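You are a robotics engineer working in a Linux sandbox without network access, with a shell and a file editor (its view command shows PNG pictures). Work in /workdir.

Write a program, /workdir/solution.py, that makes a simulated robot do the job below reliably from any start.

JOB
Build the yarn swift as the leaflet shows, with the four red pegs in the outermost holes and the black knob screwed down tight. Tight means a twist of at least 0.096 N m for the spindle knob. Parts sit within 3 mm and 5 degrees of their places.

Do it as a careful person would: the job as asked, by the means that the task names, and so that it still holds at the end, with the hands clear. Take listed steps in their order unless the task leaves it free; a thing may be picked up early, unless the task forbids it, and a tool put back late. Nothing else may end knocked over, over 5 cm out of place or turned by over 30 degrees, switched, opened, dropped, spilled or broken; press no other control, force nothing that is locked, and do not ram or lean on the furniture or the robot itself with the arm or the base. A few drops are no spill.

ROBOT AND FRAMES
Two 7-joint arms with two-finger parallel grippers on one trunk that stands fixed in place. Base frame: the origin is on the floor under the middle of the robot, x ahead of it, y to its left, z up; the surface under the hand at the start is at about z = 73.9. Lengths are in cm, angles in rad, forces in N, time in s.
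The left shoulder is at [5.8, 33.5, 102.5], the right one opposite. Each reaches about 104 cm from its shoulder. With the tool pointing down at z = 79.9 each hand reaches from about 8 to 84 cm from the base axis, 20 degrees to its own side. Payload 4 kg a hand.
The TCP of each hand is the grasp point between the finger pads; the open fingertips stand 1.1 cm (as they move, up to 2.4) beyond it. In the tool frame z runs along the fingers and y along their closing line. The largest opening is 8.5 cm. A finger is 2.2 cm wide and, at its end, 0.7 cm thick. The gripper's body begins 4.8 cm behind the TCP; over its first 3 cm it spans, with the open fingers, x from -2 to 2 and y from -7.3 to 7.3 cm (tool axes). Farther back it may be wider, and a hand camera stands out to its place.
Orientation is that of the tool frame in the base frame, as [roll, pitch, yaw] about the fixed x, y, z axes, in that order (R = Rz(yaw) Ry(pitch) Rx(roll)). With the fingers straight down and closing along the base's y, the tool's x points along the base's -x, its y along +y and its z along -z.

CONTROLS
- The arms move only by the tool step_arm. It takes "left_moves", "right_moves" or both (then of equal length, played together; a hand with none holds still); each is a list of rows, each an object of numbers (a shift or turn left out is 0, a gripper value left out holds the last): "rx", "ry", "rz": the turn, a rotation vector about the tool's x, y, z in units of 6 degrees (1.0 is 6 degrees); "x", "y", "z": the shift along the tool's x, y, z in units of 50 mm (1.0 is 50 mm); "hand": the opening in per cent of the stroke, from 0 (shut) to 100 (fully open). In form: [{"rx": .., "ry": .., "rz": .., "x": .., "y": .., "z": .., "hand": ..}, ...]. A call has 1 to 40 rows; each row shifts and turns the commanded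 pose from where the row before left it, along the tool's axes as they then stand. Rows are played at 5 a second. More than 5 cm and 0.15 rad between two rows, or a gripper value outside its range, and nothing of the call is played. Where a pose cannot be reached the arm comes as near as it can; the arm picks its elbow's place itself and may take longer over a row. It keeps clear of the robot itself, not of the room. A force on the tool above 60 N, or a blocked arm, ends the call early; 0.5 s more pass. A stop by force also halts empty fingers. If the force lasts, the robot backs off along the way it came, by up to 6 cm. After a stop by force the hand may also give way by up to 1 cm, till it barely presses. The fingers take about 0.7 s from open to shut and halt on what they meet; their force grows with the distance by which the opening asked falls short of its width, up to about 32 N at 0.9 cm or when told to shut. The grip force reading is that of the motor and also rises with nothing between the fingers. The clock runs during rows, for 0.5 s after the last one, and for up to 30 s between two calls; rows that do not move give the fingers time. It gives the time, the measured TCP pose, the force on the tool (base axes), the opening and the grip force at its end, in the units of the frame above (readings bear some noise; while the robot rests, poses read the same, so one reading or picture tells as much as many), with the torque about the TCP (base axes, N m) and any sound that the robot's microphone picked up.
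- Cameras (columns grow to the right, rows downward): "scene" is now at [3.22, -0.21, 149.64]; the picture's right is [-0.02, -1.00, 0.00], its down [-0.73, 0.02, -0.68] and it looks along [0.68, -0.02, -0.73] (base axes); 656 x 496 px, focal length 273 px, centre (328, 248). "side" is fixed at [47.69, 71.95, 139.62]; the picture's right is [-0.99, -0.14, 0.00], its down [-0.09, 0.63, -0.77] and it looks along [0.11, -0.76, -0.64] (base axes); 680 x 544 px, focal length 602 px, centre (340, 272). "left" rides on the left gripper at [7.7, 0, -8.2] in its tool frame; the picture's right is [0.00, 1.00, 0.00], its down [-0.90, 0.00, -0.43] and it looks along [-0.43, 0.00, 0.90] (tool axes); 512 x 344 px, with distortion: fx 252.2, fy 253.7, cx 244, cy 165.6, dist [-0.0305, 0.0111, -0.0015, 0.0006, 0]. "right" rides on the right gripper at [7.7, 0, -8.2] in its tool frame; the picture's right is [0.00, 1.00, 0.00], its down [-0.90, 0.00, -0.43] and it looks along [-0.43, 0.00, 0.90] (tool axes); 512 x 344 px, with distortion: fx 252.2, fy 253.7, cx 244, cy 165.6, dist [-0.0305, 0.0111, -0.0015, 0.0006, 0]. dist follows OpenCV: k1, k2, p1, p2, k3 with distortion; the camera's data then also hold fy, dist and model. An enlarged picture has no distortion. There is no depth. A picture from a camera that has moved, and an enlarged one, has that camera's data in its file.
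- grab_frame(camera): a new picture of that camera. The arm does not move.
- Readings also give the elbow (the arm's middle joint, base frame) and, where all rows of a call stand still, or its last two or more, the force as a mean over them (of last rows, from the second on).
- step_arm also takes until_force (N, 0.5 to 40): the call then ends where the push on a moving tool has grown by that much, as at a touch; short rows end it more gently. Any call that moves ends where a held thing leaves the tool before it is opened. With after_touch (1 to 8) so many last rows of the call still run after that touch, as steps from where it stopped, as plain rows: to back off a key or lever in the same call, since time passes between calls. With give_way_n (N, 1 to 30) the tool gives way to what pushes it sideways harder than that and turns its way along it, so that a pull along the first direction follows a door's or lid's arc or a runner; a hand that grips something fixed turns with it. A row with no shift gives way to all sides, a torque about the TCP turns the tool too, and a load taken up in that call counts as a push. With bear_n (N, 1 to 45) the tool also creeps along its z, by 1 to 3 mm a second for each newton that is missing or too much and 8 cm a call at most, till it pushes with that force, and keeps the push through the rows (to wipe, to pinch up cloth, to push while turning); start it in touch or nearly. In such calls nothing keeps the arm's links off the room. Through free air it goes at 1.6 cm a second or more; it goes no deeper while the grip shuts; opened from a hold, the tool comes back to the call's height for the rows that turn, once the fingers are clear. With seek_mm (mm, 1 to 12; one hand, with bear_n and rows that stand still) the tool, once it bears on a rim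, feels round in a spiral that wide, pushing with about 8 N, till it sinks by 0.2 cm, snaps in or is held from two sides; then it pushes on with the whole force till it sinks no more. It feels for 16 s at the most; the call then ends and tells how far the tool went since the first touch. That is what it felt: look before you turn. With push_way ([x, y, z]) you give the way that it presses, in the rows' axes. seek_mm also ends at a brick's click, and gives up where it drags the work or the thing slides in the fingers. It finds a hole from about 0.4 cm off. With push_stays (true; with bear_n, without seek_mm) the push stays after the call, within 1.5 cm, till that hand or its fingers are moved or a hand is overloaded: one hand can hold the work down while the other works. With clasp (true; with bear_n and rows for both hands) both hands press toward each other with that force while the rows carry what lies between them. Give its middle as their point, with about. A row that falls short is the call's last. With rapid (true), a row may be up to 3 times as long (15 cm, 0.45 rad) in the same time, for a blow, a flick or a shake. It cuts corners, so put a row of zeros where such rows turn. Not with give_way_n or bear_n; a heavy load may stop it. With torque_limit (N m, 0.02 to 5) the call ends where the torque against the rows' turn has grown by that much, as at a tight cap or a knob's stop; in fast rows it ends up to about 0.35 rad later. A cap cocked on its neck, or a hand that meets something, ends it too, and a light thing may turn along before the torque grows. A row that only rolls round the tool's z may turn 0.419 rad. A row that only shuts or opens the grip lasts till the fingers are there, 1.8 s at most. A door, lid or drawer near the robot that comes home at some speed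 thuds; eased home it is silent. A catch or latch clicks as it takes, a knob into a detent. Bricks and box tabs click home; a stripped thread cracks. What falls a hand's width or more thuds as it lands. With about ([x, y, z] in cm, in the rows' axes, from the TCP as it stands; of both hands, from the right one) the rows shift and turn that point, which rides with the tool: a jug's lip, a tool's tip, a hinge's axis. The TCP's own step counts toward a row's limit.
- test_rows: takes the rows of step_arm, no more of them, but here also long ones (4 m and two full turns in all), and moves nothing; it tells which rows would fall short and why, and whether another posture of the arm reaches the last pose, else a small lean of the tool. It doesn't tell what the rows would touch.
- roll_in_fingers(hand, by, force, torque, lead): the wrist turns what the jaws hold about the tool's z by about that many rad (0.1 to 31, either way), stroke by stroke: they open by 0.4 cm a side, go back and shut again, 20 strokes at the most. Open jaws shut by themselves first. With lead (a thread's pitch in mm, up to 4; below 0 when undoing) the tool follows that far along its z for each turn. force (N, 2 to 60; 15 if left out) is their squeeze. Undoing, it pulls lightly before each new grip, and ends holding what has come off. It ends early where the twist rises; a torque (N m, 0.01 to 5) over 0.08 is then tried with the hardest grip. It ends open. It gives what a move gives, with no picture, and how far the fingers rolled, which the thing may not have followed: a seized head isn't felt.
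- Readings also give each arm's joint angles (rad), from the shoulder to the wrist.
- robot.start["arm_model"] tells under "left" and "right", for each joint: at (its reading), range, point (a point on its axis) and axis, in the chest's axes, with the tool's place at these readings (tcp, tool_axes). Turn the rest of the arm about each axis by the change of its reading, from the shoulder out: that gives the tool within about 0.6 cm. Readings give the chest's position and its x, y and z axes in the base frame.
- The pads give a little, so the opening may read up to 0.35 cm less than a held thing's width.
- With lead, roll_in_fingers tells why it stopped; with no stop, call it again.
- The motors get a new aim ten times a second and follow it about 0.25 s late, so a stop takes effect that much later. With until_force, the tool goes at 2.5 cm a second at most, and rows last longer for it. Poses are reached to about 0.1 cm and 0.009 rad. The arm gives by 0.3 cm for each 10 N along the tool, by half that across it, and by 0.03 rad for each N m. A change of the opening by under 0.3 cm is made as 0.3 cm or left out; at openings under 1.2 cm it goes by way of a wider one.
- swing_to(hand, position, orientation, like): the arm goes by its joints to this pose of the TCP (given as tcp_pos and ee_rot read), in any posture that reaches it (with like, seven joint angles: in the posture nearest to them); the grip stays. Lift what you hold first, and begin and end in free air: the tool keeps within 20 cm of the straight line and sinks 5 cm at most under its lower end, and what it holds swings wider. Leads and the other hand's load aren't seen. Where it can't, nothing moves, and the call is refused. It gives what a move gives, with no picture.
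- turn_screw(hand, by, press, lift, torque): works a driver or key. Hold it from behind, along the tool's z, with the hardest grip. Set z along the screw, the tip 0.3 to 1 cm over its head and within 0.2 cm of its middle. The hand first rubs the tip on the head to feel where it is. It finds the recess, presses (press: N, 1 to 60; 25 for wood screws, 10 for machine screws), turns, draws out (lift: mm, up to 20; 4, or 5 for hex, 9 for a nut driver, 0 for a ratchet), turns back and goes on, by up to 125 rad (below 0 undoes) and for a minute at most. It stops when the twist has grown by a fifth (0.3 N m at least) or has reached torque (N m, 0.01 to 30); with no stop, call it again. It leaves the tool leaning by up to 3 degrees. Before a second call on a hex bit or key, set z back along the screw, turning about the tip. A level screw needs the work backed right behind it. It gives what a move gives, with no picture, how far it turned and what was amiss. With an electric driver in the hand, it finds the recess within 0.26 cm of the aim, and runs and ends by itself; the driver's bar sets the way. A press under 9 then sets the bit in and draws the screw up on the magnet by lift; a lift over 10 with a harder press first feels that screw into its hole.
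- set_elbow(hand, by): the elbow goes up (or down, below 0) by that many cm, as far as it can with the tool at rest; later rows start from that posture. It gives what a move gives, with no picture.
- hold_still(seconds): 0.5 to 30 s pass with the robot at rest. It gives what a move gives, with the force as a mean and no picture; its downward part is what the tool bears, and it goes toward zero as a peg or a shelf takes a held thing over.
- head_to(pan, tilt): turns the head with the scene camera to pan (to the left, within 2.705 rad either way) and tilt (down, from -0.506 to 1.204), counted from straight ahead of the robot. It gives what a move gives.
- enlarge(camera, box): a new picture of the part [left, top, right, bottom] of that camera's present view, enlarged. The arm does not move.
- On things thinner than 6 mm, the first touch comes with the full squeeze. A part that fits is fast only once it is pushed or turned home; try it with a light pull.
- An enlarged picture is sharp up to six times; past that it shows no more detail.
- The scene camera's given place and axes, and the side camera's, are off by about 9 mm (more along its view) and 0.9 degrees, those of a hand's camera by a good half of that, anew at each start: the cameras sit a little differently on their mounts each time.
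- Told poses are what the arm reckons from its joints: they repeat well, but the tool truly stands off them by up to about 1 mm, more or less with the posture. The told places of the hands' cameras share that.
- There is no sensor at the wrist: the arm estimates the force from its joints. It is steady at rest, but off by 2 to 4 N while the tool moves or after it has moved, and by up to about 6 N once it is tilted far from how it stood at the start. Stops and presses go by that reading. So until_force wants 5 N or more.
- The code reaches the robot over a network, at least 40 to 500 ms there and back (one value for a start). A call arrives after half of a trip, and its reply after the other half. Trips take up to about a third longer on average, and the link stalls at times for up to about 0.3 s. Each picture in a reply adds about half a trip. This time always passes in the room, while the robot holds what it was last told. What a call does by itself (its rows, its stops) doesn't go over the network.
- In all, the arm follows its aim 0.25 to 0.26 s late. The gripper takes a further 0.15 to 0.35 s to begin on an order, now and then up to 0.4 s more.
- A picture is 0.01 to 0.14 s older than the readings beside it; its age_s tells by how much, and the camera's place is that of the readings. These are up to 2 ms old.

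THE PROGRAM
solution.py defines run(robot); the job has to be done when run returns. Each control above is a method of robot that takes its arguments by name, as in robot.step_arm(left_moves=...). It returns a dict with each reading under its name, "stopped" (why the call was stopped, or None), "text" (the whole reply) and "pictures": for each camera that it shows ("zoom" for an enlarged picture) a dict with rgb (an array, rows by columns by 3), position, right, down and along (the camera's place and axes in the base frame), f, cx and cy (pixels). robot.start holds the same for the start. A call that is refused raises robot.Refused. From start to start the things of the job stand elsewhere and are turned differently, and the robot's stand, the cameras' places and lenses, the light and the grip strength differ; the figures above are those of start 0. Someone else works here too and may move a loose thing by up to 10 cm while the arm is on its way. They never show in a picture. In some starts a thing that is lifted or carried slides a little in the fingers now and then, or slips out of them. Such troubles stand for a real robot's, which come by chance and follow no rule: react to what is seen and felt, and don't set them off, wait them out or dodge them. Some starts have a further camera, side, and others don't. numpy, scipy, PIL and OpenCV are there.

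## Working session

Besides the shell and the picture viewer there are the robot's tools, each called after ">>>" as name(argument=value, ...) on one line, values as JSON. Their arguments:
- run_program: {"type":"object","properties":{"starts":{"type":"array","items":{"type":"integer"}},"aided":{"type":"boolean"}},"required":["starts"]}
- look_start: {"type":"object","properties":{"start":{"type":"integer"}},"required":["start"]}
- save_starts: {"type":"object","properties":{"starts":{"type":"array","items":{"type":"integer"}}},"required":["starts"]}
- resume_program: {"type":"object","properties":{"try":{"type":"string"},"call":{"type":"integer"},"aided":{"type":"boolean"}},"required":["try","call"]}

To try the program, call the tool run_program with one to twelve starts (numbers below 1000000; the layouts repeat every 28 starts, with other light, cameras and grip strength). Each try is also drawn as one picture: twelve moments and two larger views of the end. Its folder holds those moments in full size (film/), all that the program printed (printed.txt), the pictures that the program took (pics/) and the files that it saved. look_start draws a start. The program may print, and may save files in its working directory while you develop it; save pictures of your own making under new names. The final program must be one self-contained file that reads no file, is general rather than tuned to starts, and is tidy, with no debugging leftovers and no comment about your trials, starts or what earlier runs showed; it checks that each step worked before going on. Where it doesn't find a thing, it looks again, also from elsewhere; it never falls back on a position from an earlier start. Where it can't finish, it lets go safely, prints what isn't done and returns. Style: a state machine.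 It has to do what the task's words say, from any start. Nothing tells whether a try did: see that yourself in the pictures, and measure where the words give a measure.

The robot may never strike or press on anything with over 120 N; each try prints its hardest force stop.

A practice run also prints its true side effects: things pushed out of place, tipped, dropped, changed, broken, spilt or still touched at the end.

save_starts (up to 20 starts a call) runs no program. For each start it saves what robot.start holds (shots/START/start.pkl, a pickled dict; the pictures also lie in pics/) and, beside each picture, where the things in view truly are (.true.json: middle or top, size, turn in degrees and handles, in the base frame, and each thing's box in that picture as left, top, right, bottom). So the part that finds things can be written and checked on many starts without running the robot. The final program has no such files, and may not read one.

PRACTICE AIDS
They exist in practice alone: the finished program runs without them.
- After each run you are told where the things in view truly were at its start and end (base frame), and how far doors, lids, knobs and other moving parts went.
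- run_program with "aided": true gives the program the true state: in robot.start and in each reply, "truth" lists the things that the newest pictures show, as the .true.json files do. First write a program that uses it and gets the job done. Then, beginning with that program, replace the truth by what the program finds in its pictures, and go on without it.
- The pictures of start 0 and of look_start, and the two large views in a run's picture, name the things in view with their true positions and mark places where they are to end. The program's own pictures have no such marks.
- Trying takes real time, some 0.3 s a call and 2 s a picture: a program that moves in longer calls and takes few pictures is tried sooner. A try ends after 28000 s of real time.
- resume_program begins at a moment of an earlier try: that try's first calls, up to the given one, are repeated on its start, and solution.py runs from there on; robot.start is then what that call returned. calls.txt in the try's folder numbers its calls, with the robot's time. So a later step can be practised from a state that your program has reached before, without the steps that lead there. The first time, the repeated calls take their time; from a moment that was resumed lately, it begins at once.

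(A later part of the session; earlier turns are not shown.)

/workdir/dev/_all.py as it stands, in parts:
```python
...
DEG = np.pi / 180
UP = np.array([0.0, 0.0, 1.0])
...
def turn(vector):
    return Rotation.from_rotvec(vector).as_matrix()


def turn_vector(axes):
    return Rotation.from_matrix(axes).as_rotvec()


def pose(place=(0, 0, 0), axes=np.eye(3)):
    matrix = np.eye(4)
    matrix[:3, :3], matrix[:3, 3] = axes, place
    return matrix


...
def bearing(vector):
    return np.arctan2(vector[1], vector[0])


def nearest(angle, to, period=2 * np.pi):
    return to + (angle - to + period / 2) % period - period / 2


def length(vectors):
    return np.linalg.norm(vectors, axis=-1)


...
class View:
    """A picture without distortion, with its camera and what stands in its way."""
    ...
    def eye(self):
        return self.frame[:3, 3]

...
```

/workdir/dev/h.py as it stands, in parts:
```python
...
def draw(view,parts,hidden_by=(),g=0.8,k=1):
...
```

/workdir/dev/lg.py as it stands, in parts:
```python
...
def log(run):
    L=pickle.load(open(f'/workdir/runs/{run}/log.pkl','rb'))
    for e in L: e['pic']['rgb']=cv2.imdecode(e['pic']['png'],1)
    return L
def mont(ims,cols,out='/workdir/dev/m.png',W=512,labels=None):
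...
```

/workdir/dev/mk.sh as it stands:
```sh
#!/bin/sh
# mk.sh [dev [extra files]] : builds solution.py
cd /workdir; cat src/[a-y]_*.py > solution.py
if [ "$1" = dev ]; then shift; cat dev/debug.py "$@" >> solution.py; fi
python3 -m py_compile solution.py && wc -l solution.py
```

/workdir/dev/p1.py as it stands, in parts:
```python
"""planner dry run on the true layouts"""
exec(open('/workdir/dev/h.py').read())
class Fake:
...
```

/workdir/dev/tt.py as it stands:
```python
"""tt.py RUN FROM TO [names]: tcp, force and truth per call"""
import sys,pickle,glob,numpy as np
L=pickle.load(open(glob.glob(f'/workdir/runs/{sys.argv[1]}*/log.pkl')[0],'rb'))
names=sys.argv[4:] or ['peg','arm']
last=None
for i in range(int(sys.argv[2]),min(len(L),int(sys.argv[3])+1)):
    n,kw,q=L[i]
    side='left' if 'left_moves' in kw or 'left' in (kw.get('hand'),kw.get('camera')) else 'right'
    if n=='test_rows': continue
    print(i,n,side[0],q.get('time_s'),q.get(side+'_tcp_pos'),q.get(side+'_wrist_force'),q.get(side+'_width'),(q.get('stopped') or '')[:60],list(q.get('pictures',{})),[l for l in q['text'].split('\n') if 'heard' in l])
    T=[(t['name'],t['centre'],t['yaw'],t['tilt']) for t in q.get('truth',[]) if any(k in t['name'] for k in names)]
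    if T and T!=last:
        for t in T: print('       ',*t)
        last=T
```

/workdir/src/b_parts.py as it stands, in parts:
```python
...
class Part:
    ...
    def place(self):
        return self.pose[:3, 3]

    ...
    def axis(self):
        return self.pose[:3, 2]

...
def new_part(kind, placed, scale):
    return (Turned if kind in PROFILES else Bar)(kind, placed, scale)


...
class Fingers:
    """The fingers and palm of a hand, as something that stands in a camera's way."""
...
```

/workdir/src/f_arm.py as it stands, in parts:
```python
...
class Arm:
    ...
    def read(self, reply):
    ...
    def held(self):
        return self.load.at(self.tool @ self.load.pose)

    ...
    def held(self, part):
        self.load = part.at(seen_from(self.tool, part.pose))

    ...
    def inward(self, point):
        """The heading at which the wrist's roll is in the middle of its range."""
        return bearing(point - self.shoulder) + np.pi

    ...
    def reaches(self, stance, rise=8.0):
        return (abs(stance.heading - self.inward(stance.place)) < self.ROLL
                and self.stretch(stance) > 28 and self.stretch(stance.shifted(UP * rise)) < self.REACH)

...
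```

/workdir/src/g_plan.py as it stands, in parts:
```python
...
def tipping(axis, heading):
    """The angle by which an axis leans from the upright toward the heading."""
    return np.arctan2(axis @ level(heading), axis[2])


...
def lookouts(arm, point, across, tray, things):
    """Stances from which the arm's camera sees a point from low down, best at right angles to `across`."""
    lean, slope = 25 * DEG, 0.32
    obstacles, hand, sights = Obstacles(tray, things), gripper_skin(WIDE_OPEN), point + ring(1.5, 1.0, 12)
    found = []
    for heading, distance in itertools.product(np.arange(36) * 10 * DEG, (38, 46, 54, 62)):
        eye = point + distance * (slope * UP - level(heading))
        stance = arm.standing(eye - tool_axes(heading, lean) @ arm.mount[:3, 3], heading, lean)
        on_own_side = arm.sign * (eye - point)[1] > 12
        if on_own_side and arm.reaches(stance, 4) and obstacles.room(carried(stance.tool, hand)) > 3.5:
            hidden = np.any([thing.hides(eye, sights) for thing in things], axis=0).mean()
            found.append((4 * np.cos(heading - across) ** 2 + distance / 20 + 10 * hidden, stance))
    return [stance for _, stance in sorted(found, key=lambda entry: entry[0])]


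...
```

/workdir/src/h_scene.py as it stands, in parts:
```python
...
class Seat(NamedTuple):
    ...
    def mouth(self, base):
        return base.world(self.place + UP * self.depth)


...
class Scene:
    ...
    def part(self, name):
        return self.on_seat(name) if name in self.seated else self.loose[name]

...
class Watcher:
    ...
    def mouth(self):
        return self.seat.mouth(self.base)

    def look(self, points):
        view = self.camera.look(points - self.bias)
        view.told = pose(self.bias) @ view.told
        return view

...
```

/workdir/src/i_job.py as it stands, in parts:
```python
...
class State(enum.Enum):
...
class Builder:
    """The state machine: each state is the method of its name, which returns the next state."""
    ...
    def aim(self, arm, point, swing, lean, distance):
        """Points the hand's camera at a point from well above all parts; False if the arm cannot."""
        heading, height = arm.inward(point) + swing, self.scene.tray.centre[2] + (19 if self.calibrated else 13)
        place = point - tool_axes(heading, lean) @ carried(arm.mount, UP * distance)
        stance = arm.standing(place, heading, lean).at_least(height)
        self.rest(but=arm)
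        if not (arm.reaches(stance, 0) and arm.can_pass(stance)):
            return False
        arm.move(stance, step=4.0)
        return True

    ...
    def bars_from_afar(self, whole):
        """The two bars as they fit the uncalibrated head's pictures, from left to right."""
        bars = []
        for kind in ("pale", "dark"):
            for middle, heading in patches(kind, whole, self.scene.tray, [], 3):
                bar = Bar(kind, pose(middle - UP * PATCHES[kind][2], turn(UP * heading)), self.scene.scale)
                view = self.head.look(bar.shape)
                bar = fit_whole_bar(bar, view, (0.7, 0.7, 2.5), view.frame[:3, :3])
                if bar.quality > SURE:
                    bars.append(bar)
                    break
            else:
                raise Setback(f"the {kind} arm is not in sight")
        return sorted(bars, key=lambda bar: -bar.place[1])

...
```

```bash
cd /workdir && cat > dev/ed.py <<'E'
def sub(p,a,b,n=1):
    p=p if '/' in p else __import__('glob').glob(f'/workdir/src/{p}_*.py')[0]
    s=open(p).read(); assert s.count(a)>=1 and (n==0 or s.count(a)==n),(p,s.count(a),a); open(p,'w').write(s.replace(a,b))
E
python3 - <<'E'
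exec(open('/workdir/dev/ed.py').read())
sub('g','(38, 46, 54, 62)','range(36, 72, 7)')
sub('g','(eye - point)[1] > 12','(eye - point)[1] > 8')
sub('g','arm.reaches(stance, 4)','arm.reaches(stance, 0)')
E
cat > dev/debug.py <<'E'


# ================================================================ DEV ONLY
import pickle, time, sys
np.set_printoptions(precision=2, suppress=True, linewidth=200)
class Rec:
    def __init__(s, robot):
        s.r, s.start, s.Refused, s.log, s.truth, s.t = robot, robot.start, robot.Refused, [], robot.start.get('truth', []), 0
        s.keep('start', {}, robot.start)
    def keep(s, name, kw, reply):
        q = dict(reply)
        q['pictures'] = {} if KEEP or name not in ('start', 'enlarge') else {k: {**{a: b for a, b in p.items() if a != 'rgb'}, 'png': cv2.imencode('.png', p['rgb'])[1]} for k, p in reply.get('pictures', {}).items()}
        s.log.append((name, kw, q))
    def __getattr__(s, name):
        def call(**kw):
            try: reply = getattr(s.r, name)(**kw)
            except s.Refused as x:
                s.log.append((name, kw, {'refused': str(x), 'text': ''})); raise
            s.keep(name, kw, reply); s.t = reply.get('time_s', s.t)
            if reply.get('pictures'): s.truth = reply.get('truth', [])
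            n = len(s.log) - 1
            if name == 'test_rows':
                if 'every row' not in reply['text']: print(f'   [{n}] test_rows:', reply['text'][:130].replace('\n', ' / '))
            elif reply.get('stopped') or 'heard' in reply.get('text', '') or name == 'roll_in_fingers':
                side = 'left' if 'left_moves' in kw or kw.get('hand') == 'left' else 'right'
                print(f'   [{n}] {name} t={s.t}', (reply.get('stopped') or '')[:90], [l for l in reply['text'].split('\n') if l.startswith(('heard', 'fingers rolled'))], reply.get(side + '_tcp_pos'), reply.get(side + '_wrist_force'), reply.get(side + '_width'))
            return reply
        return call
REC = None
FITS = []
LASTQ = []
_fit = fit
def fit(part, views, shift, tilt=(0, 0, 0), axes=np.eye(3), about=None, hidden_by=(), tries=3):
    args = (shift, tilt, axes, about, hidden_by, tries)
    r = _fit(part, views, *args)
    who = sys._getframe(1).f_code.co_name
    if who == 'settle': who = sys._getframe(2).f_code.co_name
    ts = [t for t in REC.truth if part.kind in t['name']]
    out, e = '', 0
    if ts:
        t = min(ts, key=lambda t: length(r.middle - t['centre'])); e = length(r.middle - t["centre"])
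        out = f'err {r.middle - t["centre"]} tilt {np.degrees(np.arccos(min(1, r.axis[2]))):.1f}/{t["tilt"]}'
        if isinstance(r, Bar): out += f' dyaw {np.degrees(nearest(r.heading - t["yaw"] * DEG, 0, np.pi)):.1f}'
    FITS.append((len(REC.log) - 1, who, part, r, views, args, views[0].camera.error) if KEEP else None)
    LASTQ.append(r.quality)
    quiet = (who in ('identify', 'fit_whole_bar') and r.quality < 0.55) or (who in ('confirm', 'follow', 'calibrate_arm', 'fit_whole_bar') and r.quality > 0.75 and (e < 0.6 or who != 'confirm'))
    if not quiet:
        print(f'   [{len(REC.log) - 1}] #{len(FITS) - 1} {who} {views[0].camera.name[0]} {part.kind} q{r.quality:.2f} moved {r.middle - part.middle} {out}')
    return r
KEEP = False
STATES = []
def traced(cls, name):
    f = getattr(cls, name)
    def g(self, *a):
        if name.upper() in State.__members__:
            print(f'[{len(REC.log) - 1}] t={REC.t} {name.upper()} {self.name} {self.arm.side}' + (f' spot {self.spot.place} axis {self.spot.axis}' if self.spot else ''))
            if self.calibrated and name != 'insert' and not KEEP:
                STATES.append((len(REC.log) - 1, name, plain(dict(scene=self.scene, name=self.name, spot=self.spot, arm=self.arms.index(self.arm), head=self.head.error, arms=[(a.camera.error, a.load, a.mount) for a in self.arms]))))
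        r = f(self, *a)
        if name == 'best_grasp': print(f'   grasp {r[0].side} {r[1].place} h{np.degrees(r[1].heading - r[0].inward(r[1].place)):.0f} l{np.degrees(r[1].lean):.0f}')
        if name == 'best_placing': print(f'   placing {r.place} h{np.degrees(r.heading - self.arm.inward(r.place)):.0f} l{np.degrees(r.lean):.0f}')
        if name == 'post_watcher': d = r.mouth - r.camera.told[:3, 3]; print(f'   watcher {length(d):.0f} cm, {np.degrees(nearest(bearing(d) - self.arm.stance.heading - np.pi / 2, 0, np.pi)):.0f} deg')
        if name == 'follow':
            h = a[0].stance.heading
            print(f'   [{len(REC.log) - 1}] #{len(FITS) - 1} way {r @ turn(UP * h)} tcpz {a[0].stance.place[2]} mouthz {self.mouth[2]:.2f} tip {np.degrees(tipping(a[0].held.axis, h)):.1f} q{np.array(LASTQ[-1 - isinstance(self.base, Bar):])}')
        if name == 'calibrate_arm': print(f'   => q{r.quality:.2f} scale {r.scale:.3f} err {a[0].camera.error[:3, 3]} {np.degrees(turn_vector(a[0].camera.error[:3, :3]))}', [(round(t['size'][0] / 42, 3), r.middle - t['centre']) for t in REC.truth if r.kind in t['name']])
        if name == 'height_over_seat': print(f'   => height over seat {r:.2f}')
        return r
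    setattr(cls, name, g)
def plain(x):
    if isinstance(x, Part): return ('#part', x.kind, x.pose.tolist(), float(x.scale))
    if isinstance(x, (Scene, Tray)): return ('#obj', type(x).__name__, plain(x.__dict__))
    if isinstance(x, np.ndarray): return ('#arr', x.tolist())
    if isinstance(x, np.generic): return x.item()
    if isinstance(x, dict): return {k: plain(v) for k, v in x.items()}
    return [plain(v) for v in x] if isinstance(x, (list, tuple)) else x
def unplain(x):
    if isinstance(x, tuple):
        if x[0] == '#part': return new_part(x[1], np.array(x[2]), x[3])
        if x[0] == '#arr': return np.array(x[1])
        o = object.__new__(globals()[x[1]])
        if x[1] == 'Scene': o.__init__(None)
        o.__dict__.update(unplain(x[2])); return o
    if isinstance(x, dict): return {k: unplain(v) for k, v in x.items()}
    return [unplain(v) for v in x] if isinstance(x, list) else x
for _n in [s.name.lower() for s in State if s.name != 'END'] + ['best_grasp', 'best_placing', 'post_watcher', 'calibrate_arm', 'height_over_seat']: traced(Builder, _n)
traced(Watcher, 'follow')
RESUME = None
def run(robot):
    global REC, B
    if RESUME:
        robot.start.setdefault('pictures', {}).update({k: {**p, 'rgb': np.zeros(p['shape'], np.uint8)} for k, p in RESUME[2].items()})
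    REC = Rec(robot)
    try:
        B = Builder(REC)
        if RESUME:
            d = unplain(RESUME[1]); B.scene, B.name, B.spot, B.arm, B.head.error, B.calibrated = d['scene'], d['name'], d['spot'], B.arms[d['arm']], d['head'], True
            for a, (a.camera.error, a.load, a.mount) in zip(B.arms, d['arms']): a.read(robot.start)
            B.head.look()
            B.calibrate = lambda: State[RESUME[0].upper()]
        if 'prelude' in globals(): prelude(B)
        B.run()
    except Exception:
        import traceback; print(traceback.format_exc())
    finally:
        if not KEEP:
            pickle.dump(STATES, open('states.pkl', 'wb'))
            for i in range(0, len(REC.log), 150): pickle.dump(REC.log[i:i + 150], open(f'log{i // 150:02d}.pkl', 'wb'))
_print = print
def print(*a):
    text = ' '.join(str(x) for x in a)
    if KEEP or not text.startswith((' ', '[')): _print(text)
    if not KEEP: open('trace.txt', 'a').write(text + '\n')
E
cat > dev/replay.py <<'E'
"""replay.py RUN UPTOCALL [fit ids]: reruns a recorded try with the solution.py it ran with; FITS holds every fit.
   exec me for use: G=replay(run,upto); refit(G,i) redoes fit i with the present source."""
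exec(open('/workdir/dev/h.py').read()); np.set_printoptions(precision=2)
class Diverged(BaseException): pass
def load(run_): return [e for f in sorted(glob.glob(f'/workdir/runs/{run_}/log*.pkl')) for e in pickle.load(open(f,'rb'))]
class Replay:
    class Refused(Exception): pass
    def __init__(s,L,upto): s.L,s.i,s.upto=L,0,upto; s.start=s.get(0)
    def get(s,i):
        q=s.L[i][2]
        if 'refused' in q: raise s.Refused(q['refused'])
        return {**q,'pictures':{k:{**p,'rgb':cv2.imdecode(p['png'],1)} for k,p in q['pictures'].items()}}
    def __getattr__(s,name):
        def call(**kw):
            s.i+=1
            if s.i>=len(s.L) or s.i>s.upto or s.L[s.i][0]!=name: raise Diverged(f'{s.i} {name}')
            return s.get(s.i)
        return call
E
python3 - <<'E'
# fits are stored as plain data at run time, so no replay is needed to look at them
exec(open('/workdir/dev/ed.py').read())
f='/workdir/dev/debug.py'
sub(f,"    FITS.append((len(REC.log) - 1, who, part, r, views, args, views[0].camera.error) if KEEP else None)\n",
"""    P = lambda p: (p.kind, p.pose.copy(), p.scale) if isinstance(p, Part) else ('fingers', *p.args)
    FITS.append(dict(n=len(REC.log) - 1, who=who, part=P(part), res=P(r), q=r.quality, shift=shift, tilt=tilt, axes=axes, about=about, hid=[P(h) for h in hidden_by], tries=tries, truth=REC.truth,
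                     views=[(v.n, v.told.copy(), v.camera.name, v.camera.error.copy(), [P(h) for h in v.hidden_by]) for v in views]))
""")
sub(f,"_fit = fit\n","""_fit = fit
_vi, _fi = View.__init__, Fingers.__init__
def _v(s, p, c): _vi(s, p, c); s.n = len(REC.log) - 1
def _f(s, t, o): _fi(s, t, o); s.args = (t, float(o))
View.__init__, Fingers.__init__ = _v, _f
""")
sub(f,"            pickle.dump(STATES, open('states.pkl', 'wb'))\n","            pickle.dump(STATES, open('states.pkl', 'wb')); pickle.dump(FITS, open('fits.pkl', 'wb'))\n")
E
cat > dev/f.py <<'E'
"""f.py RUN ids...: draws the recorded fits (a trailing r: refit with the present source). exec me for cases()/redo()."""
exec(open('/workdir/dev/h.py').read()); np.set_printoptions(precision=2)
import functools
@functools.lru_cache(3)
def chunk(run_,k): return pickle.load(open(f'/workdir/runs/{run_}/log{k:02d}.pkl','rb'))
def entry(run_,n): return chunk(run_,n//150)[n%150]
def thing(p): return Fingers(*p[1:]) if p[0]=='fingers' else new_part(*p)
def cases(*pats): return [dict(c,run=d.split('/')[-2],id=i) for r in pats for d in sorted(glob.glob(f'/workdir/runs/{r}/fits.pkl')) for i,c in enumerate(pickle.load(open(d,'rb')))]
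def unpack(c):
    vs=[]
    for n,told,name,err,fing in c['views']:
        pic=entry(c['run'],n)[2]['pictures']['zoom']
        vs.append(View({**pic,'rgb':cv2.imdecode(pic['png'],1)},types.SimpleNamespace(name=name,error=err,hidden_by=[thing(a) for a in fing]))); vs[-1].told=told
    return thing(c['part']),vs,[thing(h) for h in c['hid']]
def redo(c,**k):
    p,vs,hid=unpack(c); a=dict(shift=c['shift'],tilt=c['tilt'],axes=c['axes'],about=c['about'],hidden_by=hid,tries=c['tries']); a.update(k)
    return fit(p,vs,**a)
def show(cs,again=False,cols=3,W=640,last=False,**k):
    ims=[];lb=[]
    for c in cs:
        p,vs,hid=unpack(c); r=redo(c,**k) if again else thing(c['res'])
        for v in vs[-1:] if last else vs: ims.append(draw(v,[r],hid,k=2 if W>700 else 1)); lb.append(f"{c['run']} #{c['id']} [{c['n']}] {c['who']} {r.kind} q{r.quality or c['q']:.2f}")
    mont(ims,min(cols,len(ims)),W=W,labels=lb)
if sys.argv[0].endswith('/f.py'):
    C=cases(sys.argv[1]); show([C[int(x)] for x in sys.argv[2:] if x.isdigit()],'r' in sys.argv,last='l' in sys.argv)
E
rm dev/replay.py dev/refit.py
sed -i "s#^L=pickle.*#L=[e for f in sorted(glob.glob(f'/workdir/runs/{sys.argv[1]}/log*.pkl')) for e in pickle.load(open(f,'rb'))]#" dev/tt.py
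cat > dev/res.py <<'E'
"""res.py RUN CALL [state]: writes dev/_resume.py, to be appended by mk.sh dev dev/_resume.py"""
import sys,pickle,cv2,numpy as np
d=f'/workdir/runs/{sys.argv[1]}'; n=int(sys.argv[2])
S=[s for s in pickle.load(open(d+'/states.pkl','rb')) if s[0]==n and s[1] in (sys.argv[3:] or [s[1]])][0]
P={k:{**{a:np.asarray(p[a]).tolist() for a in('position','right','down','along','f','cx','cy')},'shape':cv2.imdecode(p['png'],1).shape} for k,p in pickle.load(open(d+'/log00.pkl','rb'))[0][2]['pictures'].items() if k!='zoom'}
open('/workdir/dev/_resume.py','w').write(f'RESUME = {(S[1],S[2],P)!r}\n'); print(S[:2])
E
rm -f trace.txt; dev/mk.sh dev; df -h /workdir | tail -1; du -sh runs
```

```text
1725 solution.py
/dev/vda        252G  2.2G   79G   3% /
597M	runs
```

>>> run_program(starts=[0,3,9,14], aided=true)

```text
start 0: the program ran to its end; ended at 1181 s after 849 calls; force stops 0; side effects: wj peg2 on the floor; picture: runs/021_start0/film.png
truly, at the start (base frame, cm): swift foot middle [67.4, -1.4, 78.0], turned -96.0 degrees; bearing collar middle [60.8, -29.8, 75.3], turned -61.0 degrees; pale swift arm middle [50.0, 12.5, 75.4], turned 82.0 degrees; dark swift arm middle [53.6, -18.7, 75.4], turned -96.0 degrees; red swift peg middle [68.8, 33.0, 79.0], turned -96.0 degrees; red swift peg middle [74.5, 32.5, 79.0], turned -96.0 degrees; red swift peg middle [68.2, 27.3, 79.0], turned -96.0 degrees; red swift peg middle [73.9, 26.8, 79.0], turned -96.0 degrees; spindle knob middle [58.3, -34.7, 75.9], turned -104.0 degrees; green project tray middle [61.4, -0.8, 74.9], turned -96.0 degrees
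truly, at the end (base frame, cm): swift foot middle [61.5, 9.8, 78.0], turned -113.0 degrees; bearing collar middle [61.5, 9.8, 77.6], turned -72.0 degrees; pale swift arm middle [61.6, 9.8, 79.2], turned 108.0 degrees; dark swift arm middle [61.5, 9.8, 79.2], turned -162.0 degrees; red swift peg middle [70.7, -4.6, 75.4], turned 129.0 degrees; red swift peg middle [64.4, 25.3, 0.8], turned 4.0 degrees; red swift peg middle [64.2, 26.6, 75.4], turned 41.0 degrees; red swift peg middle [85.7, 14.9, 74.8], turned -70.0 degrees; spindle knob middle [61.5, 9.8, 81.6], turned 175.0 degrees
verify: the pale is not seated
verify: the pale is not seated
verify: the peg 4 is not seated
choose: there is no way to bring the peg 1 to its seat
choose: there is no way to bring the peg 1 to its seat
choose: there is no way to bring the peg 1 to its seat
choose: there is no way to bring the peg 1 to its seat
choose: there is no way to bring the peg 1 to its seat
choose: there is no way to bring the peg 1 to its seat
choose: there is no way to bring the peg 1 to its seat
choose: there is no way to bring the peg 1 to its seat
choose: there is no way to bring the peg 1 to its seat
choose: there is no way to bring the peg 1 to its seat
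Not done: seating the peg 1, seating the peg 2, seating the peg 3, seating the peg 4

start 3: the program ran to its end; ended at 902 s after 614 calls; force stops 0; side effects: none; picture: runs/021_start3/film.png
truly, at the start (base frame, cm): swift foot middle [62.7, -1.1, 78.6], turned -101.0 degrees; bearing collar middle [52.6, -25.6, 75.8], turned 77.0 degrees; pale swift arm middle [48.5, 20.9, 75.9], turned -101.0 degrees; dark swift arm middle [47.4, -17.5, 75.9], turned -101.0 degrees; red swift peg middle [67.2, 33.6, 79.6], turned -101.0 degrees; red swift peg middle [72.9, 32.5, 79.6], turned -101.0 degrees; red swift peg middle [66.1, 27.9, 79.6], turned -101.0 degrees; red swift peg middle [71.8, 26.8, 79.6], turned -101.0 degrees; spindle knob middle [61.8, -27.4, 76.5], turned 126.0 degrees; green project tray middle [56.8, 0.0, 75.5], turned -101.0 degrees
truly, at the end (base frame, cm): swift foot middle [62.7, -1.2, 78.6], turned -106.0 degrees; bearing collar middle [62.7, -1.2, 78.1], turned 114.0 degrees; pale swift arm middle [62.6, -1.1, 79.8], turned 121.0 degrees; dark swift arm middle [62.7, -1.2, 79.7], turned -149.0 degrees; red swift peg middle [52.7, 15.5, 83.7], turned -102.0 degrees; red swift peg middle [46.0, -11.2, 83.7], turned -170.0 degrees; red swift peg middle [72.5, -17.8, 83.8], turned -161.0 degrees; red swift peg middle [79.2, 8.8, 83.7], turned -101.0 degrees; spindle knob middle [62.7, -1.2, 82.3], turned -1.0 degrees
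line_up: the collar is not seen clearly
The yarn swift is built.

start 9: the program ran to its end; ended at 1759 s after 1262 calls; force stops 0; side effects: none; picture: runs/021_start9/film.png
truly, at the start (base frame, cm): swift foot middle [74.4, 14.7, 77.2], turned -86.0 degrees; bearing collar middle [73.7, -16.5, 74.4], turned 155.0 degrees; pale swift arm middle [55.2, 32.4, 74.5], turned -86.0 degrees; dark swift arm middle [63.6, -4.7, 74.5], turned -86.0 degrees; red swift peg middle [70.1, 49.2, 78.2], turned -86.0 degrees; red swift peg middle [75.9, 49.5, 78.2], turned -86.0 degrees; red swift peg middle [70.5, 43.4, 78.2], turned -86.0 degrees; red swift peg middle [76.2, 43.8, 78.2], turned -86.0 degrees; spindle knob middle [71.8, -10.6, 75.1], turned 107.0 degrees
truly, at the end (base frame, cm): swift foot middle [68.0, 25.1, 77.2], turned -99.0 degrees; bearing collar middle [68.0, 25.0, 76.7], turned 134.0 degrees; pale swift arm middle [68.0, 25.0, 78.4], turned -60.0 degrees; dark swift arm middle [68.0, 25.0, 78.3], turned 29.0 degrees; red swift peg middle [59.5, 52.2, 74.5], turned -117.0 degrees; red swift peg middle [65.2, 36.4, 74.5], turned -177.0 degrees; red swift peg middle [58.4, 41.8, 82.3], turned 168.0 degrees; red swift peg middle [77.5, 8.3, 82.3], turned -149.0 degrees; spindle knob middle [68.0, 25.1, 80.8], turned 3.0 degrees
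calibrate: the tray is not in sight
verify: the dark is not seated
insert: the peg is not seen clearly
line_up: the peg is not seen clearly
insert: the peg 4 does not go in
insert: the peg is not seen clearly
choose: there is no way to bring the peg 3 to its seat
choose: there is no way to bring the peg 3 to its seat
choose: there is no way to bring the peg 3 to its seat
choose: there is no way to bring the peg 3 to its seat
choose: there is no way to bring the peg 3 to its seat
choose: there is no way to bring the peg 3 to its seat
choose: there is no way to bring the peg 3 to its seat
Not done: seating the peg 3, seating the peg 4

start 14: the program ran to its end; ended at 860 s after 580 calls; force stops 0; side effects: none; picture: runs/021_start14/film.png
truly, at the start (base frame, cm): swift foot middle [64.4, 6.3, 78.4], turned -87.0 degrees; bearing collar middle [65.2, -16.9, 75.7], turned 122.0 degrees; pale swift arm middle [45.4, 24.0, 75.8], turned -87.0 degrees; dark swift arm middle [53.5, -13.1, 75.8], turned -87.0 degrees; red swift peg middle [60.3, 40.7, 79.4], turned -87.0 degrees; red swift peg middle [66.1, 41.1, 79.4], turned -87.0 degrees; red swift peg middle [60.6, 35.0, 79.4], turned -87.0 degrees; red swift peg middle [66.4, 35.3, 79.4], turned -87.0 degrees; spindle knob middle [68.9, -27.8, 76.3], turned 14.0 degrees; green project tray middle [58.4, 6.0, 75.3], turned -87.0 degrees
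truly, at the end (base frame, cm): swift foot middle [64.3, 6.3, 78.4], turned -98.0 degrees; bearing collar middle [64.3, 6.2, 78.0], turned 113.0 degrees; pale swift arm middle [64.4, 6.3, 79.6], turned -58.0 degrees; dark swift arm middle [64.3, 6.3, 79.6], turned -148.0 degrees; red swift peg middle [74.6, -10.0, 83.6], turned -86.0 degrees; red swift peg middle [48.0, -3.9, 83.5], turned -146.0 degrees; red swift peg middle [54.2, 22.7, 83.5], turned -87.0 degrees; red swift peg middle [80.6, 16.5, 83.5], turned -96.0 degrees; spindle knob middle [64.3, 6.3, 82.1], turned 38.0 degrees
The yarn swift is built.
```

```bash
cd /workdir; ls runs/021_start0; wc -l runs/021_*/trace.txt; grep -n "" runs/021_start0/trace.txt | awk '/FETCH peg 1/{f=1} f' | cut -d: -f2- | cut -c1-170 | head -130
```

```text
calls.txt
film
film.png
fits.pkl
log00.pkl
log01.pkl
log02.pkl
log03.pkl
log04.pkl
log05.pkl
pics
printed.txt
solution.py
states.pkl
trace.txt
   466 runs/021_start0/trace.txt
   302 runs/021_start14/trace.txt
   303 runs/021_start3/trace.txt
   694 runs/021_start9/trace.txt
  1765 total
[450] t=757.4 FETCH peg 1 left
   grasp left [69.08 33.35 79.22] h-40 l-15
   [455] #187 sight l peg q0.93 moved [-0.49 -0.16  0.29] err [-0.13  0.13  0.01] tilt 0.0/0
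   grasp left [68.59 33.19 79.52] h-40 l-15
   [460] #188 sight l peg q0.93 moved [ 0.02 -0.01  0.01] err [-0.11  0.12  0.02] tilt 0.0/0
[462] t=777.9 LINE_UP peg 1 left
   placing [66.35 -8.72 83.7 ] h-5 l-15
   [471] #189 __init__ r pale q0.98 moved [ 0.06  0.32 -0.01] err [0.01 0.15 0.03] tilt 0.2/0 dyaw -0.2
   watcher 38 cm, 10 deg
   [473] #190 measure l peg q0.83 moved [-0.01  0.04 -0.04] err [-0.08  0.08  0.02] tilt 0.4/0
   [473] #191 measure l pale q1.00 moved [-0.04 -0.13  0.03] err [-0.03  0.02  0.07] tilt 0.2/0 dyaw -0.6
   [475] #193 way [ 0.06 -0.02 -1.22] tcpz 86.1 mouthz 80.07 tip 0.0 q[0.99 0.95]
   [477] #195 way [-0.05 -0.   -0.63] tcpz 85.51 mouthz 80.06 tip -0.3 q[0.98 0.89]
[477] t=799.0 INSERT peg 1 left
   [479] #197 way [ 0.01 -0.09 -0.41] tcpz 85.3 mouthz 80.07 tip -0.3 q[0.98 0.95]
   [481] #199 way [ 0.    0.01 -0.24] tcpz 85.1 mouthz 80.06 tip -0.7 q[0.98 0.83]
   [483] #201 way [ 0.03  0.07 -0.01] tcpz 84.89 mouthz 80.06 tip -0.6 q[0.98 0.96]
   [485] #203 way [ 0.03 -0.02  0.01] tcpz 84.87 mouthz 80.06 tip -0.8 q[0.98 0.92]
   [487] #205 way [ 0.03 -0.03  0.2 ] tcpz 84.68 mouthz 80.05 tip -0.8 q[0.98 0.95]
   [489] #207 way [-0.   -0.03  0.41] tcpz 84.47 mouthz 80.06 tip -0.7 q[0.96 0.91]
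   [491] #209 way [-0.   -0.05  0.63] tcpz 84.23 mouthz 80.05 tip -0.8 q[0.97 0.89]
   [493] #211 way [ 0.03 -0.07  0.8 ] tcpz 84.09 mouthz 80.05 tip -0.5 q[0.96 0.95]
   [495] #213 way [-0.03  0.04  1.02] tcpz 83.89 mouthz 80.08 tip -0.4 q[0.97 0.95]
   [497] #215 way [ 0.02 -0.1   1.15] tcpz 83.72 mouthz 80.06 tip -0.4 q[0.98 0.86]
   [499] #217 way [ 0.01 -0.09  1.17] tcpz 83.7 mouthz 80.05 tip -0.4 q[0.96 0.92]
[500] t=820.2 VERIFY peg 1 left
   [504] #218 __init__ r pale q0.97 moved [ 0.06  0.37 -0.01] err [0.01 0.2  0.03] tilt 0.3/0 dyaw -0.2
   watcher 38 cm, 10 deg
   [505] #219 height_over_seat r peg q0.94 moved [-0.01 -0.02  0.11] err [0.11 0.18 0.06] tilt 0.3/0
   => height over seat 0.11
[505] t=822.1 SURVEY peg 1 left
   [512] #221 find_cross s pale q1.00 moved [-0.08  0.18  0.15] err [-0.13  0.01  0.19] tilt 0.2/0 dyaw -0.6
   [514] #223 confirm s peg q0.83 moved [ 0.01  0.   -0.01] err [ 0.49  0.22 -0.34] tilt 0.0/0
   [515] #224 confirm s peg q0.92 moved [ 0.04  0.01 -0.05] err [ 0.5   0.3  -0.43] tilt 0.0/0
[516] t=835.8 CHOOSE peg 1 left
[516] t=835.8 FETCH peg 2 left
   grasp left [68.56 27.55 79.12] h25 l-15
   [521] #226 sight l peg q0.90 moved [-0.58 -0.21  0.44] err [-0.13  0.07  0.05] tilt 0.0/0
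   grasp left [67.97 27.35 79.56] h15 l-15
   [526] #227 sight l peg q0.92 moved [-0.01 -0.01 -0.05] err [-0.14  0.06  0.01] tilt 0.0/0
[528] t=857.9 LINE_UP peg 2 left
   placing [56.2  28.03 83.61] h16 l-15
   [535] #228 __init__ r pale q0.99 moved [0.07 0.1  0.04] err [ 0.03 -0.08  0.08] tilt 0.2/0 dyaw -0.4
   watcher 38 cm, -10 deg
   [537] #229 measure l peg q0.82 moved [-0.04 -0.   -0.04] err [-0.17  0.02 -0.03] tilt 0.8/0
   [537] #230 measure l pale q1.00 moved [-0.16  0.11 -0.07] err [-0.13  0.03  0.01] tilt 0.2/0 dyaw -0.6
   [539] #232 way [-0.   -0.09 -1.28] tcpz 86.12 mouthz 80.13 tip -0.4 q[0.99 0.92]
   [541] #234 way [-0.03 -0.01 -0.59] tcpz 85.42 mouthz 80.12 tip -0.4 q[0.99 0.91]
[541] t=874.4 INSERT peg 2 left
   [543] #236 way [-0.03  0.02 -0.39] tcpz 85.23 mouthz 80.12 tip -0.3 q[0.99 0.94]
   [545] #238 way [ 0.06 -0.05 -0.28] tcpz 85.04 mouthz 80.12 tip -0.3 q[0.98 0.79]
   [547] #240 way [-0.03  0.04 -0.28] tcpz 85.03 mouthz 80.11 tip -0.2 q[0.99 0.82]
   [549] #242 way [ 0.01  0.01 -0.03] tcpz 84.84 mouthz 80.11 tip -0.3 q[0.99 0.9 ]
   [551] #244 way [ 0.01 -0.04  0.17] tcpz 84.66 mouthz 80.12 tip -0.4 q[1.   0.84]
   [553] #246 way [-0.01 -0.    0.4 ] tcpz 84.43 mouthz 80.13 tip -0.3 q[0.99 0.89]
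   [555] #248 way [-0.02 -0.01  0.58] tcpz 84.24 mouthz 80.12 tip -0.4 q[1.   0.94]
   [557] #250 way [-0.03 -0.04  0.79] tcpz 84.05 mouthz 80.12 tip -0.5 q[0.99 0.96]
   [559] #252 way [-0.01 -0.03  1.09] tcpz 83.8 mouthz 80.11 tip -0.4 q[0.99 0.9 ]
   [561] #254 way [-0.01 -0.07  1.31] tcpz 83.61 mouthz 80.09 tip -0.1 q[0.99 0.94]
[562] t=894.1 VERIFY peg 2 left
   [566] #255 __init__ r pale q0.99 moved [0.06 0.16 0.03] err [ 0.01 -0.01  0.07] tilt 0.1/0 dyaw 0.4
   watcher 38 cm, -10 deg
   [567] #256 height_over_seat r peg q0.98 moved [0.01 0.13 0.02] err [0.05 0.03 0.13] tilt 0.1/0
   => height over seat 0.02
[567] t=895.9 SURVEY peg 2 left
   [574] #258 find_cross s pale q0.99 moved [-0.08  0.23  0.14] err [-0.13  0.06  0.18] tilt 0.2/0 dyaw 0.3
   [577] #261 confirm s peg q0.83 moved [ 0.01  0.   -0.01] err [ 0.49  0.22 -0.34] tilt 0.0/0
[578] t=908.4 CHOOSE peg 2 left
[578] t=908.4 FETCH peg 3 left
   grasp left [74.22 26.89 79.24] h35 l-15
   [584] #263 sight l peg q0.91 moved [-0.52 -0.18  0.29] err [-0.12  0.06  0.03] tilt 0.0/0
   grasp left [73.69 26.73 79.53] h26 l-15
   [589] #264 sight l peg q0.91 moved [-0.02  0.   -0.01] err [-0.14  0.07  0.01] tilt 0.0/0
[591] t=930.3 LINE_UP peg 3 left
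   placing [79.7  14.65 83.56] h14 l-15
   [599] #265 __init__ r dark q0.92 moved [0.01 0.15 0.04] err [-0.04 -0.03  0.09] tilt 0.1/0 dyaw 0.4
   watcher 45 cm, -10 deg
   [601] #266 measure l peg q0.70 moved [-0.    0.03 -0.03] err [-0.09  0.01 -0.01] tilt 0.8/1
   [601] #267 measure l dark q0.94 moved [-0.03  0.11 -0.06] err [-0.07  0.08  0.02] tilt 0.1/0 dyaw 0.2
   [603] #269 way [ 0.04 -0.08 -1.17] tcpz 85.89 mouthz 80.06 tip -0.6 q[0.96 0.94]
   [605] #271 way [ 0.02  0.   -0.68] tcpz 85.38 mouthz 80.07 tip 0.1 q[0.97 0.91]
[605] t=947.2 INSERT peg 3 left
   [607] #273 way [ 0.02  0.02 -0.47] tcpz 85.18 mouthz 80.07 tip 0.2 q[0.96 0.91]
   [609] #275 way [-0.06  0.01 -0.26] tcpz 84.96 mouthz 80.07 tip 0.0 q[0.97 0.82]
   [611] #277 way [ 0.04  0.02 -0.24] tcpz 84.95 mouthz 80.07 tip 0.0 q[0.96 0.85]
   [613] #279 way [-0.04  0.01 -0.03] tcpz 84.77 mouthz 80.07 tip 0.0 q[0.97 0.94]
   [615] #281 way [-0.04 -0.    0.18] tcpz 84.54 mouthz 80.08 tip -0.1 q[0.97 0.93]
   [617] #283 way [-0.02  0.02  0.4 ] tcpz 84.31 mouthz 80.07 tip -0.0 q[0.97 0.93]
   [619] #285 way [ 0.01 -0.    0.6 ] tcpz 84.13 mouthz 80.07 tip 0.3 q[0.98 0.91]
   [621] #287 way [0.04 0.   0.77] tcpz 83.92 mouthz 80.07 tip 0.5 q[0.99 0.97]
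   [623] #289 way [0.03 0.   0.97] tcpz 83.73 mouthz 80.07 tip 0.1 q[0.98 0.95]
   [625] #291 way [ 0.03 -0.    1.19] tcpz 83.54 mouthz 80.07 tip 0.3 q[0.98 0.96]
   [627] #293 way [0.03 0.02 1.18] tcpz 83.46 mouthz 80.01 tip 0.4 q[0.97 0.94]
[628] t=968.2 VERIFY peg 3 left
   [632] #294 __init__ r dark q0.88 moved [-0.01  0.14  0.05] err [-0.05 -0.04  0.09] tilt 0.3/0 dyaw 0.3
   watcher 45 cm, -10 deg
   [633] #295 height_over_seat r peg q0.96 moved [0.03 0.06 0.04] err [0.02 0.09 0.16] tilt 0.3/0
   => height over seat 0.04
[633] t=970.1 SURVEY peg 3 left
   [640] #297 find_cross s pale q0.99 moved [-0.08  0.23  0.13] err [-0.12  0.06  0.18] tilt 0.2/0 dyaw 0.3
   [644] #301 confirm s peg q0.85 moved [ 0.01  0.   -0.01] err [ 0.48  0.22 -0.34] tilt 0.0/0
[644] t=983.4 CHOOSE peg 3 left
[644] t=983.4 FETCH peg 4 left
   grasp left [74.88 32.68 79.17] h21 l-15
   [649] #302 sight l peg q0.92 moved [-0.63 -0.25  0.31] err [-0.15 -0.03 -0.02] tilt 0.0/0
   grasp left [74.25 32.43 79.48] h21 l-15
   [654] #303 sight l peg q0.92 moved [0.03 0.02 0.02] err [-0.13 -0.01 -0.  ] tilt 0.0/0
[656] t=1004.8 LINE_UP peg 4 left
   placing [42.87  4.63 83.74] h-2 l-15
   [663] #304 __init__ r dark q0.93 moved [ 0.03  0.15 -0.06] err [-0.02 -0.03 -0.01] tilt 0.7/0 dyaw -0.4
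   watcher 38 cm, 30 deg
   [665] #305 measure l peg q0.79 moved [-0.03  0.05  0.01] err [-0.06  0.11 -0.01] tilt 0.4/0
   [665] #306 measure l dark q0.96 moved [-0.08  0.06  0.02] err [-0.09  0.03  0.  ] tilt 0.7/0 dyaw -0.0
   [667] #308 way [-0.    0.07 -1.33] tcpz 86.18 mouthz 80.08 tip -0.9 q[0.96 0.85]
   [669] #310 way [ 0.01 -0.09 -0.53] tcpz 85.39 mouthz 80.08 tip 0.2 q[0.95 0.88]
[669] t=1022.5 INSERT peg 4 left
   [671] #312 way [ 0.04 -0.04 -0.3 ] tcpz 85.19 mouthz 80.08 tip 0.2 q[0.96 0.88]
   [673] #314 way [-0.04  0.07 -0.29] tcpz 85.2 mouthz 80.08 tip 0.2 q[0.97 0.87]
   [675] #316 way [ 0.07 -0.01 -0.3 ] tcpz 85.19 mouthz 80.08 tip 0.6 q[0.96 0.88]
   [677] #318 way [ 0.01  0.06 -0.3 ] tcpz 85.21 mouthz 80.08 tip 0.7 q[0.96 0.86]
   [679] #320 way [-0.05 -0.06 -0.3 ] tcpz 85.19 mouthz 80.08 tip 0.2 q[0.97 0.88]
   [681] #322 way [ 0.01  0.01 -0.3 ] tcpz 85.2 mouthz 80.08 tip 0.1 q[0.97 0.88]
   [683] #324 way [ 0.01  0.   -0.17] tcpz 85.07 mouthz 80.08 tip 0.2 q[0.96 0.86]
   [685] #326 way [0.01 0.   0.09] tcpz 84.84 mouthz 80.08 tip 0.4 q[0.97 0.94]
   [687] #328 way [-0.01  0.02  0.52] tcpz 84.64 mouthz 80.30 tip 0.5 q[0.96 0.96]
   [689] #330 way [0.04 0.02 0.52] tcpz 84.45 mouthz 80.11 tip 0.9 q[0.97 1.  ]
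   [691] #332 way [0.03 0.03 0.71] tcpz 84.24 mouthz 80.10 tip 0.9 q[0.96 0.97]
   [693] #334 way [0.01 0.01 0.91] tcpz 84.03 mouthz 80.10 tip 0.5 q[0.97 1.  ]
   [695] #336 way [0.   0.01 1.01] tcpz 83.92 mouthz 80.10 tip 0.5 q[0.96 1.  ]
[696] t=1053.0 LINE_UP peg 4 left
```

```bash
cd /workdir && awk '/^\[696\]/{f=1} f' runs/021_start0/trace.txt | cut -c1-170 | head -32; python3 dev/tt.py 021_start0 683 697 dark | cut -c1-150
```

```text
[696] t=1053.0 LINE_UP peg 4 left
   placing [42.86  4.58 83.7 ] h-2 l-15
   [701] #337 __init__ r dark q0.91 moved [0.03 0.12 0.05] err [ 0.09 -0.05 -0.01] tilt 4.2/4 dyaw -0.2
   watcher 38 cm, 30 deg
   [703] #338 measure l peg q0.76 moved [-0.05  0.05 -0.08] err [-0.11  0.14  0.02] tilt 0.7/0
   [703] #339 measure l dark q0.96 moved [-0.1   0.07  0.01] err [-0.01  0.02  0.  ] tilt 4.2/4 dyaw 0.3
   [705] #341 way [ 0.12  0.03 -1.33] tcpz 87.66 mouthz 81.54 tip -0.6 q[0.94 0.77]
   [707] #343 way [-0.06 -0.02 -0.62] tcpz 86.95 mouthz 81.54 tip -0.6 q[0.95 0.83]
[707] t=1061.8 INSERT peg 4 left
   [709] #345 way [-0.05 -0.03 -0.43] tcpz 86.74 mouthz 81.54 tip -0.5 q[0.95 0.83]
   [711] #347 way [ 0.02  0.05 -0.17] tcpz 86.54 mouthz 81.54 tip -0.4 q[0.97 0.86]
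   [713] #349 way [ 0.02  0.04 -0.16] tcpz 86.54 mouthz 81.54 tip -0.3 q[0.97 0.88]
   [715] #351 way [-0.06 -0.03  0.04] tcpz 86.33 mouthz 81.53 tip -0.2 q[0.97 0.96]
   [717] #353 way [-0.05 -0.03  0.03] tcpz 86.34 mouthz 81.53 tip -0.1 q[0.97 0.99]
   [719] #355 way [0.01 0.06 0.05] tcpz 86.34 mouthz 81.53 tip -0.3 q[0.97 0.93]
   [721] #357 way [ 0.09 -0.03  0.04] tcpz 86.33 mouthz 81.53 tip -0.2 q[0.97 0.95]
   [723] #359 way [ 0.03  0.01 -0.08] tcpz 86.31 mouthz 81.40 tip 0.2 q[0.96 0.93]
   [725] #361 way [ 0.04 -0.04  0.01] tcpz 86.15 mouthz 81.31 tip 0.2 q[0.95 0.98]
   [727] #363 way [-0.03  0.02  0.  ] tcpz 86.17 mouthz 81.32 tip 0.1 q[0.96 0.95]
   [729] #365 way [-0.04  0.04  0.22] tcpz 85.98 mouthz 81.32 tip 0.1 q[0.96 0.94]
   [731] #367 way [-0.04  0.05  0.42] tcpz 85.74 mouthz 81.32 tip 0.1 q[0.96 0.94]
   [733] #369 way [-0.03  0.04  0.62] tcpz 85.55 mouthz 81.32 tip 0.2 q[0.96 0.96]
   [735] #371 way [-0.03  0.08  0.85] tcpz 85.33 mouthz 81.32 tip 0.1 q[0.97 0.99]
   [737] #373 way [-0.03  0.05  1.2 ] tcpz 85.14 mouthz 81.46 tip 0.4 q[0.97 0.99]
   [739] #375 way [-0.03  0.06  1.16] tcpz 84.99 mouthz 81.32 tip 0.4 q[0.96 1.  ]
   [741] #377 way [-0.01  0.09  1.13] tcpz 84.78 mouthz 81.06 tip 0.2 q[0.96 0.96]
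   [743] #379 way [0.01 0.06 1.13] tcpz 84.57 mouthz 80.91 tip 0.5 q[0.97 0.97]
   [745] #381 way [-0.    0.08  1.12] tcpz 84.35 mouthz 80.70 tip 0.4 q[0.97 0.96]
   [747] #383 way [-0.08  0.1   1.15] tcpz 84.24 mouthz 80.59 tip 0.2 q[0.98 1.  ]
   [748] step_arm t=1099.0  ['heard: thud'] [42.87, 4.79, 84.23] [-2.4, -0.7, -0.7] 2.73
[748] t=1099.0 VERIFY peg 4 left
   [749] step_arm t=1101.0  ['heard: thud, thud, thud'] [42.85, 4.87, 92.72] [-2.5, 0.0, -1.2] 2.73
683 enlarge r None None None None  ['zoom'] []
        dark swift arm [61.4, 9.8, 79.2] -165.0 0
684 step_arm l 1036.8 [42.77, 4.93, 84.84] [-2.4, 0.5, 0.8] 1.64  [] []
685 enlarge r None None None None  ['zoom'] []
686 step_arm l 1038.6 [42.79, 4.95, 84.64] [-1.8, -0.3, 1.1] 1.64  [] []
        dark swift arm [61.4, 9.8, 79.2] -165.0 1
687 enlarge r None None None None  ['zoom'] []
688 step_arm l 1040.4 [42.76, 4.93, 84.45] [-2.4, 1.1, 0.4] 1.64  [] []
        dark swift arm [61.4, 9.8, 79.2] -165.0 0
689 enlarge r None None None None  ['zoom'] []
690 step_arm l 1042.2 [42.75, 4.94, 84.24] [-0.9, 1.1, -1.2] 1.64  [] []
691 enlarge r None None None None  ['zoom'] []
692 step_arm l 1044.0 [42.76, 4.94, 84.03] [-2.7, 0.2, -0.1] 1.64  [] []
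693 enlarge r None None None None  ['zoom'] []
694 step_arm l 1045.8 [42.77, 4.94, 83.92] [-2.7, -0.1, -0.9] 1.64  [] []
695 enlarge r None None None None  ['zoom'] []
696 step_arm l 1053.0 [42.84, 4.84, 86.59] [-3.6, 0.6, 0.4] 1.64  [] []
        dark swift arm [61.3, 9.8, 79.3] -165.0 4
```

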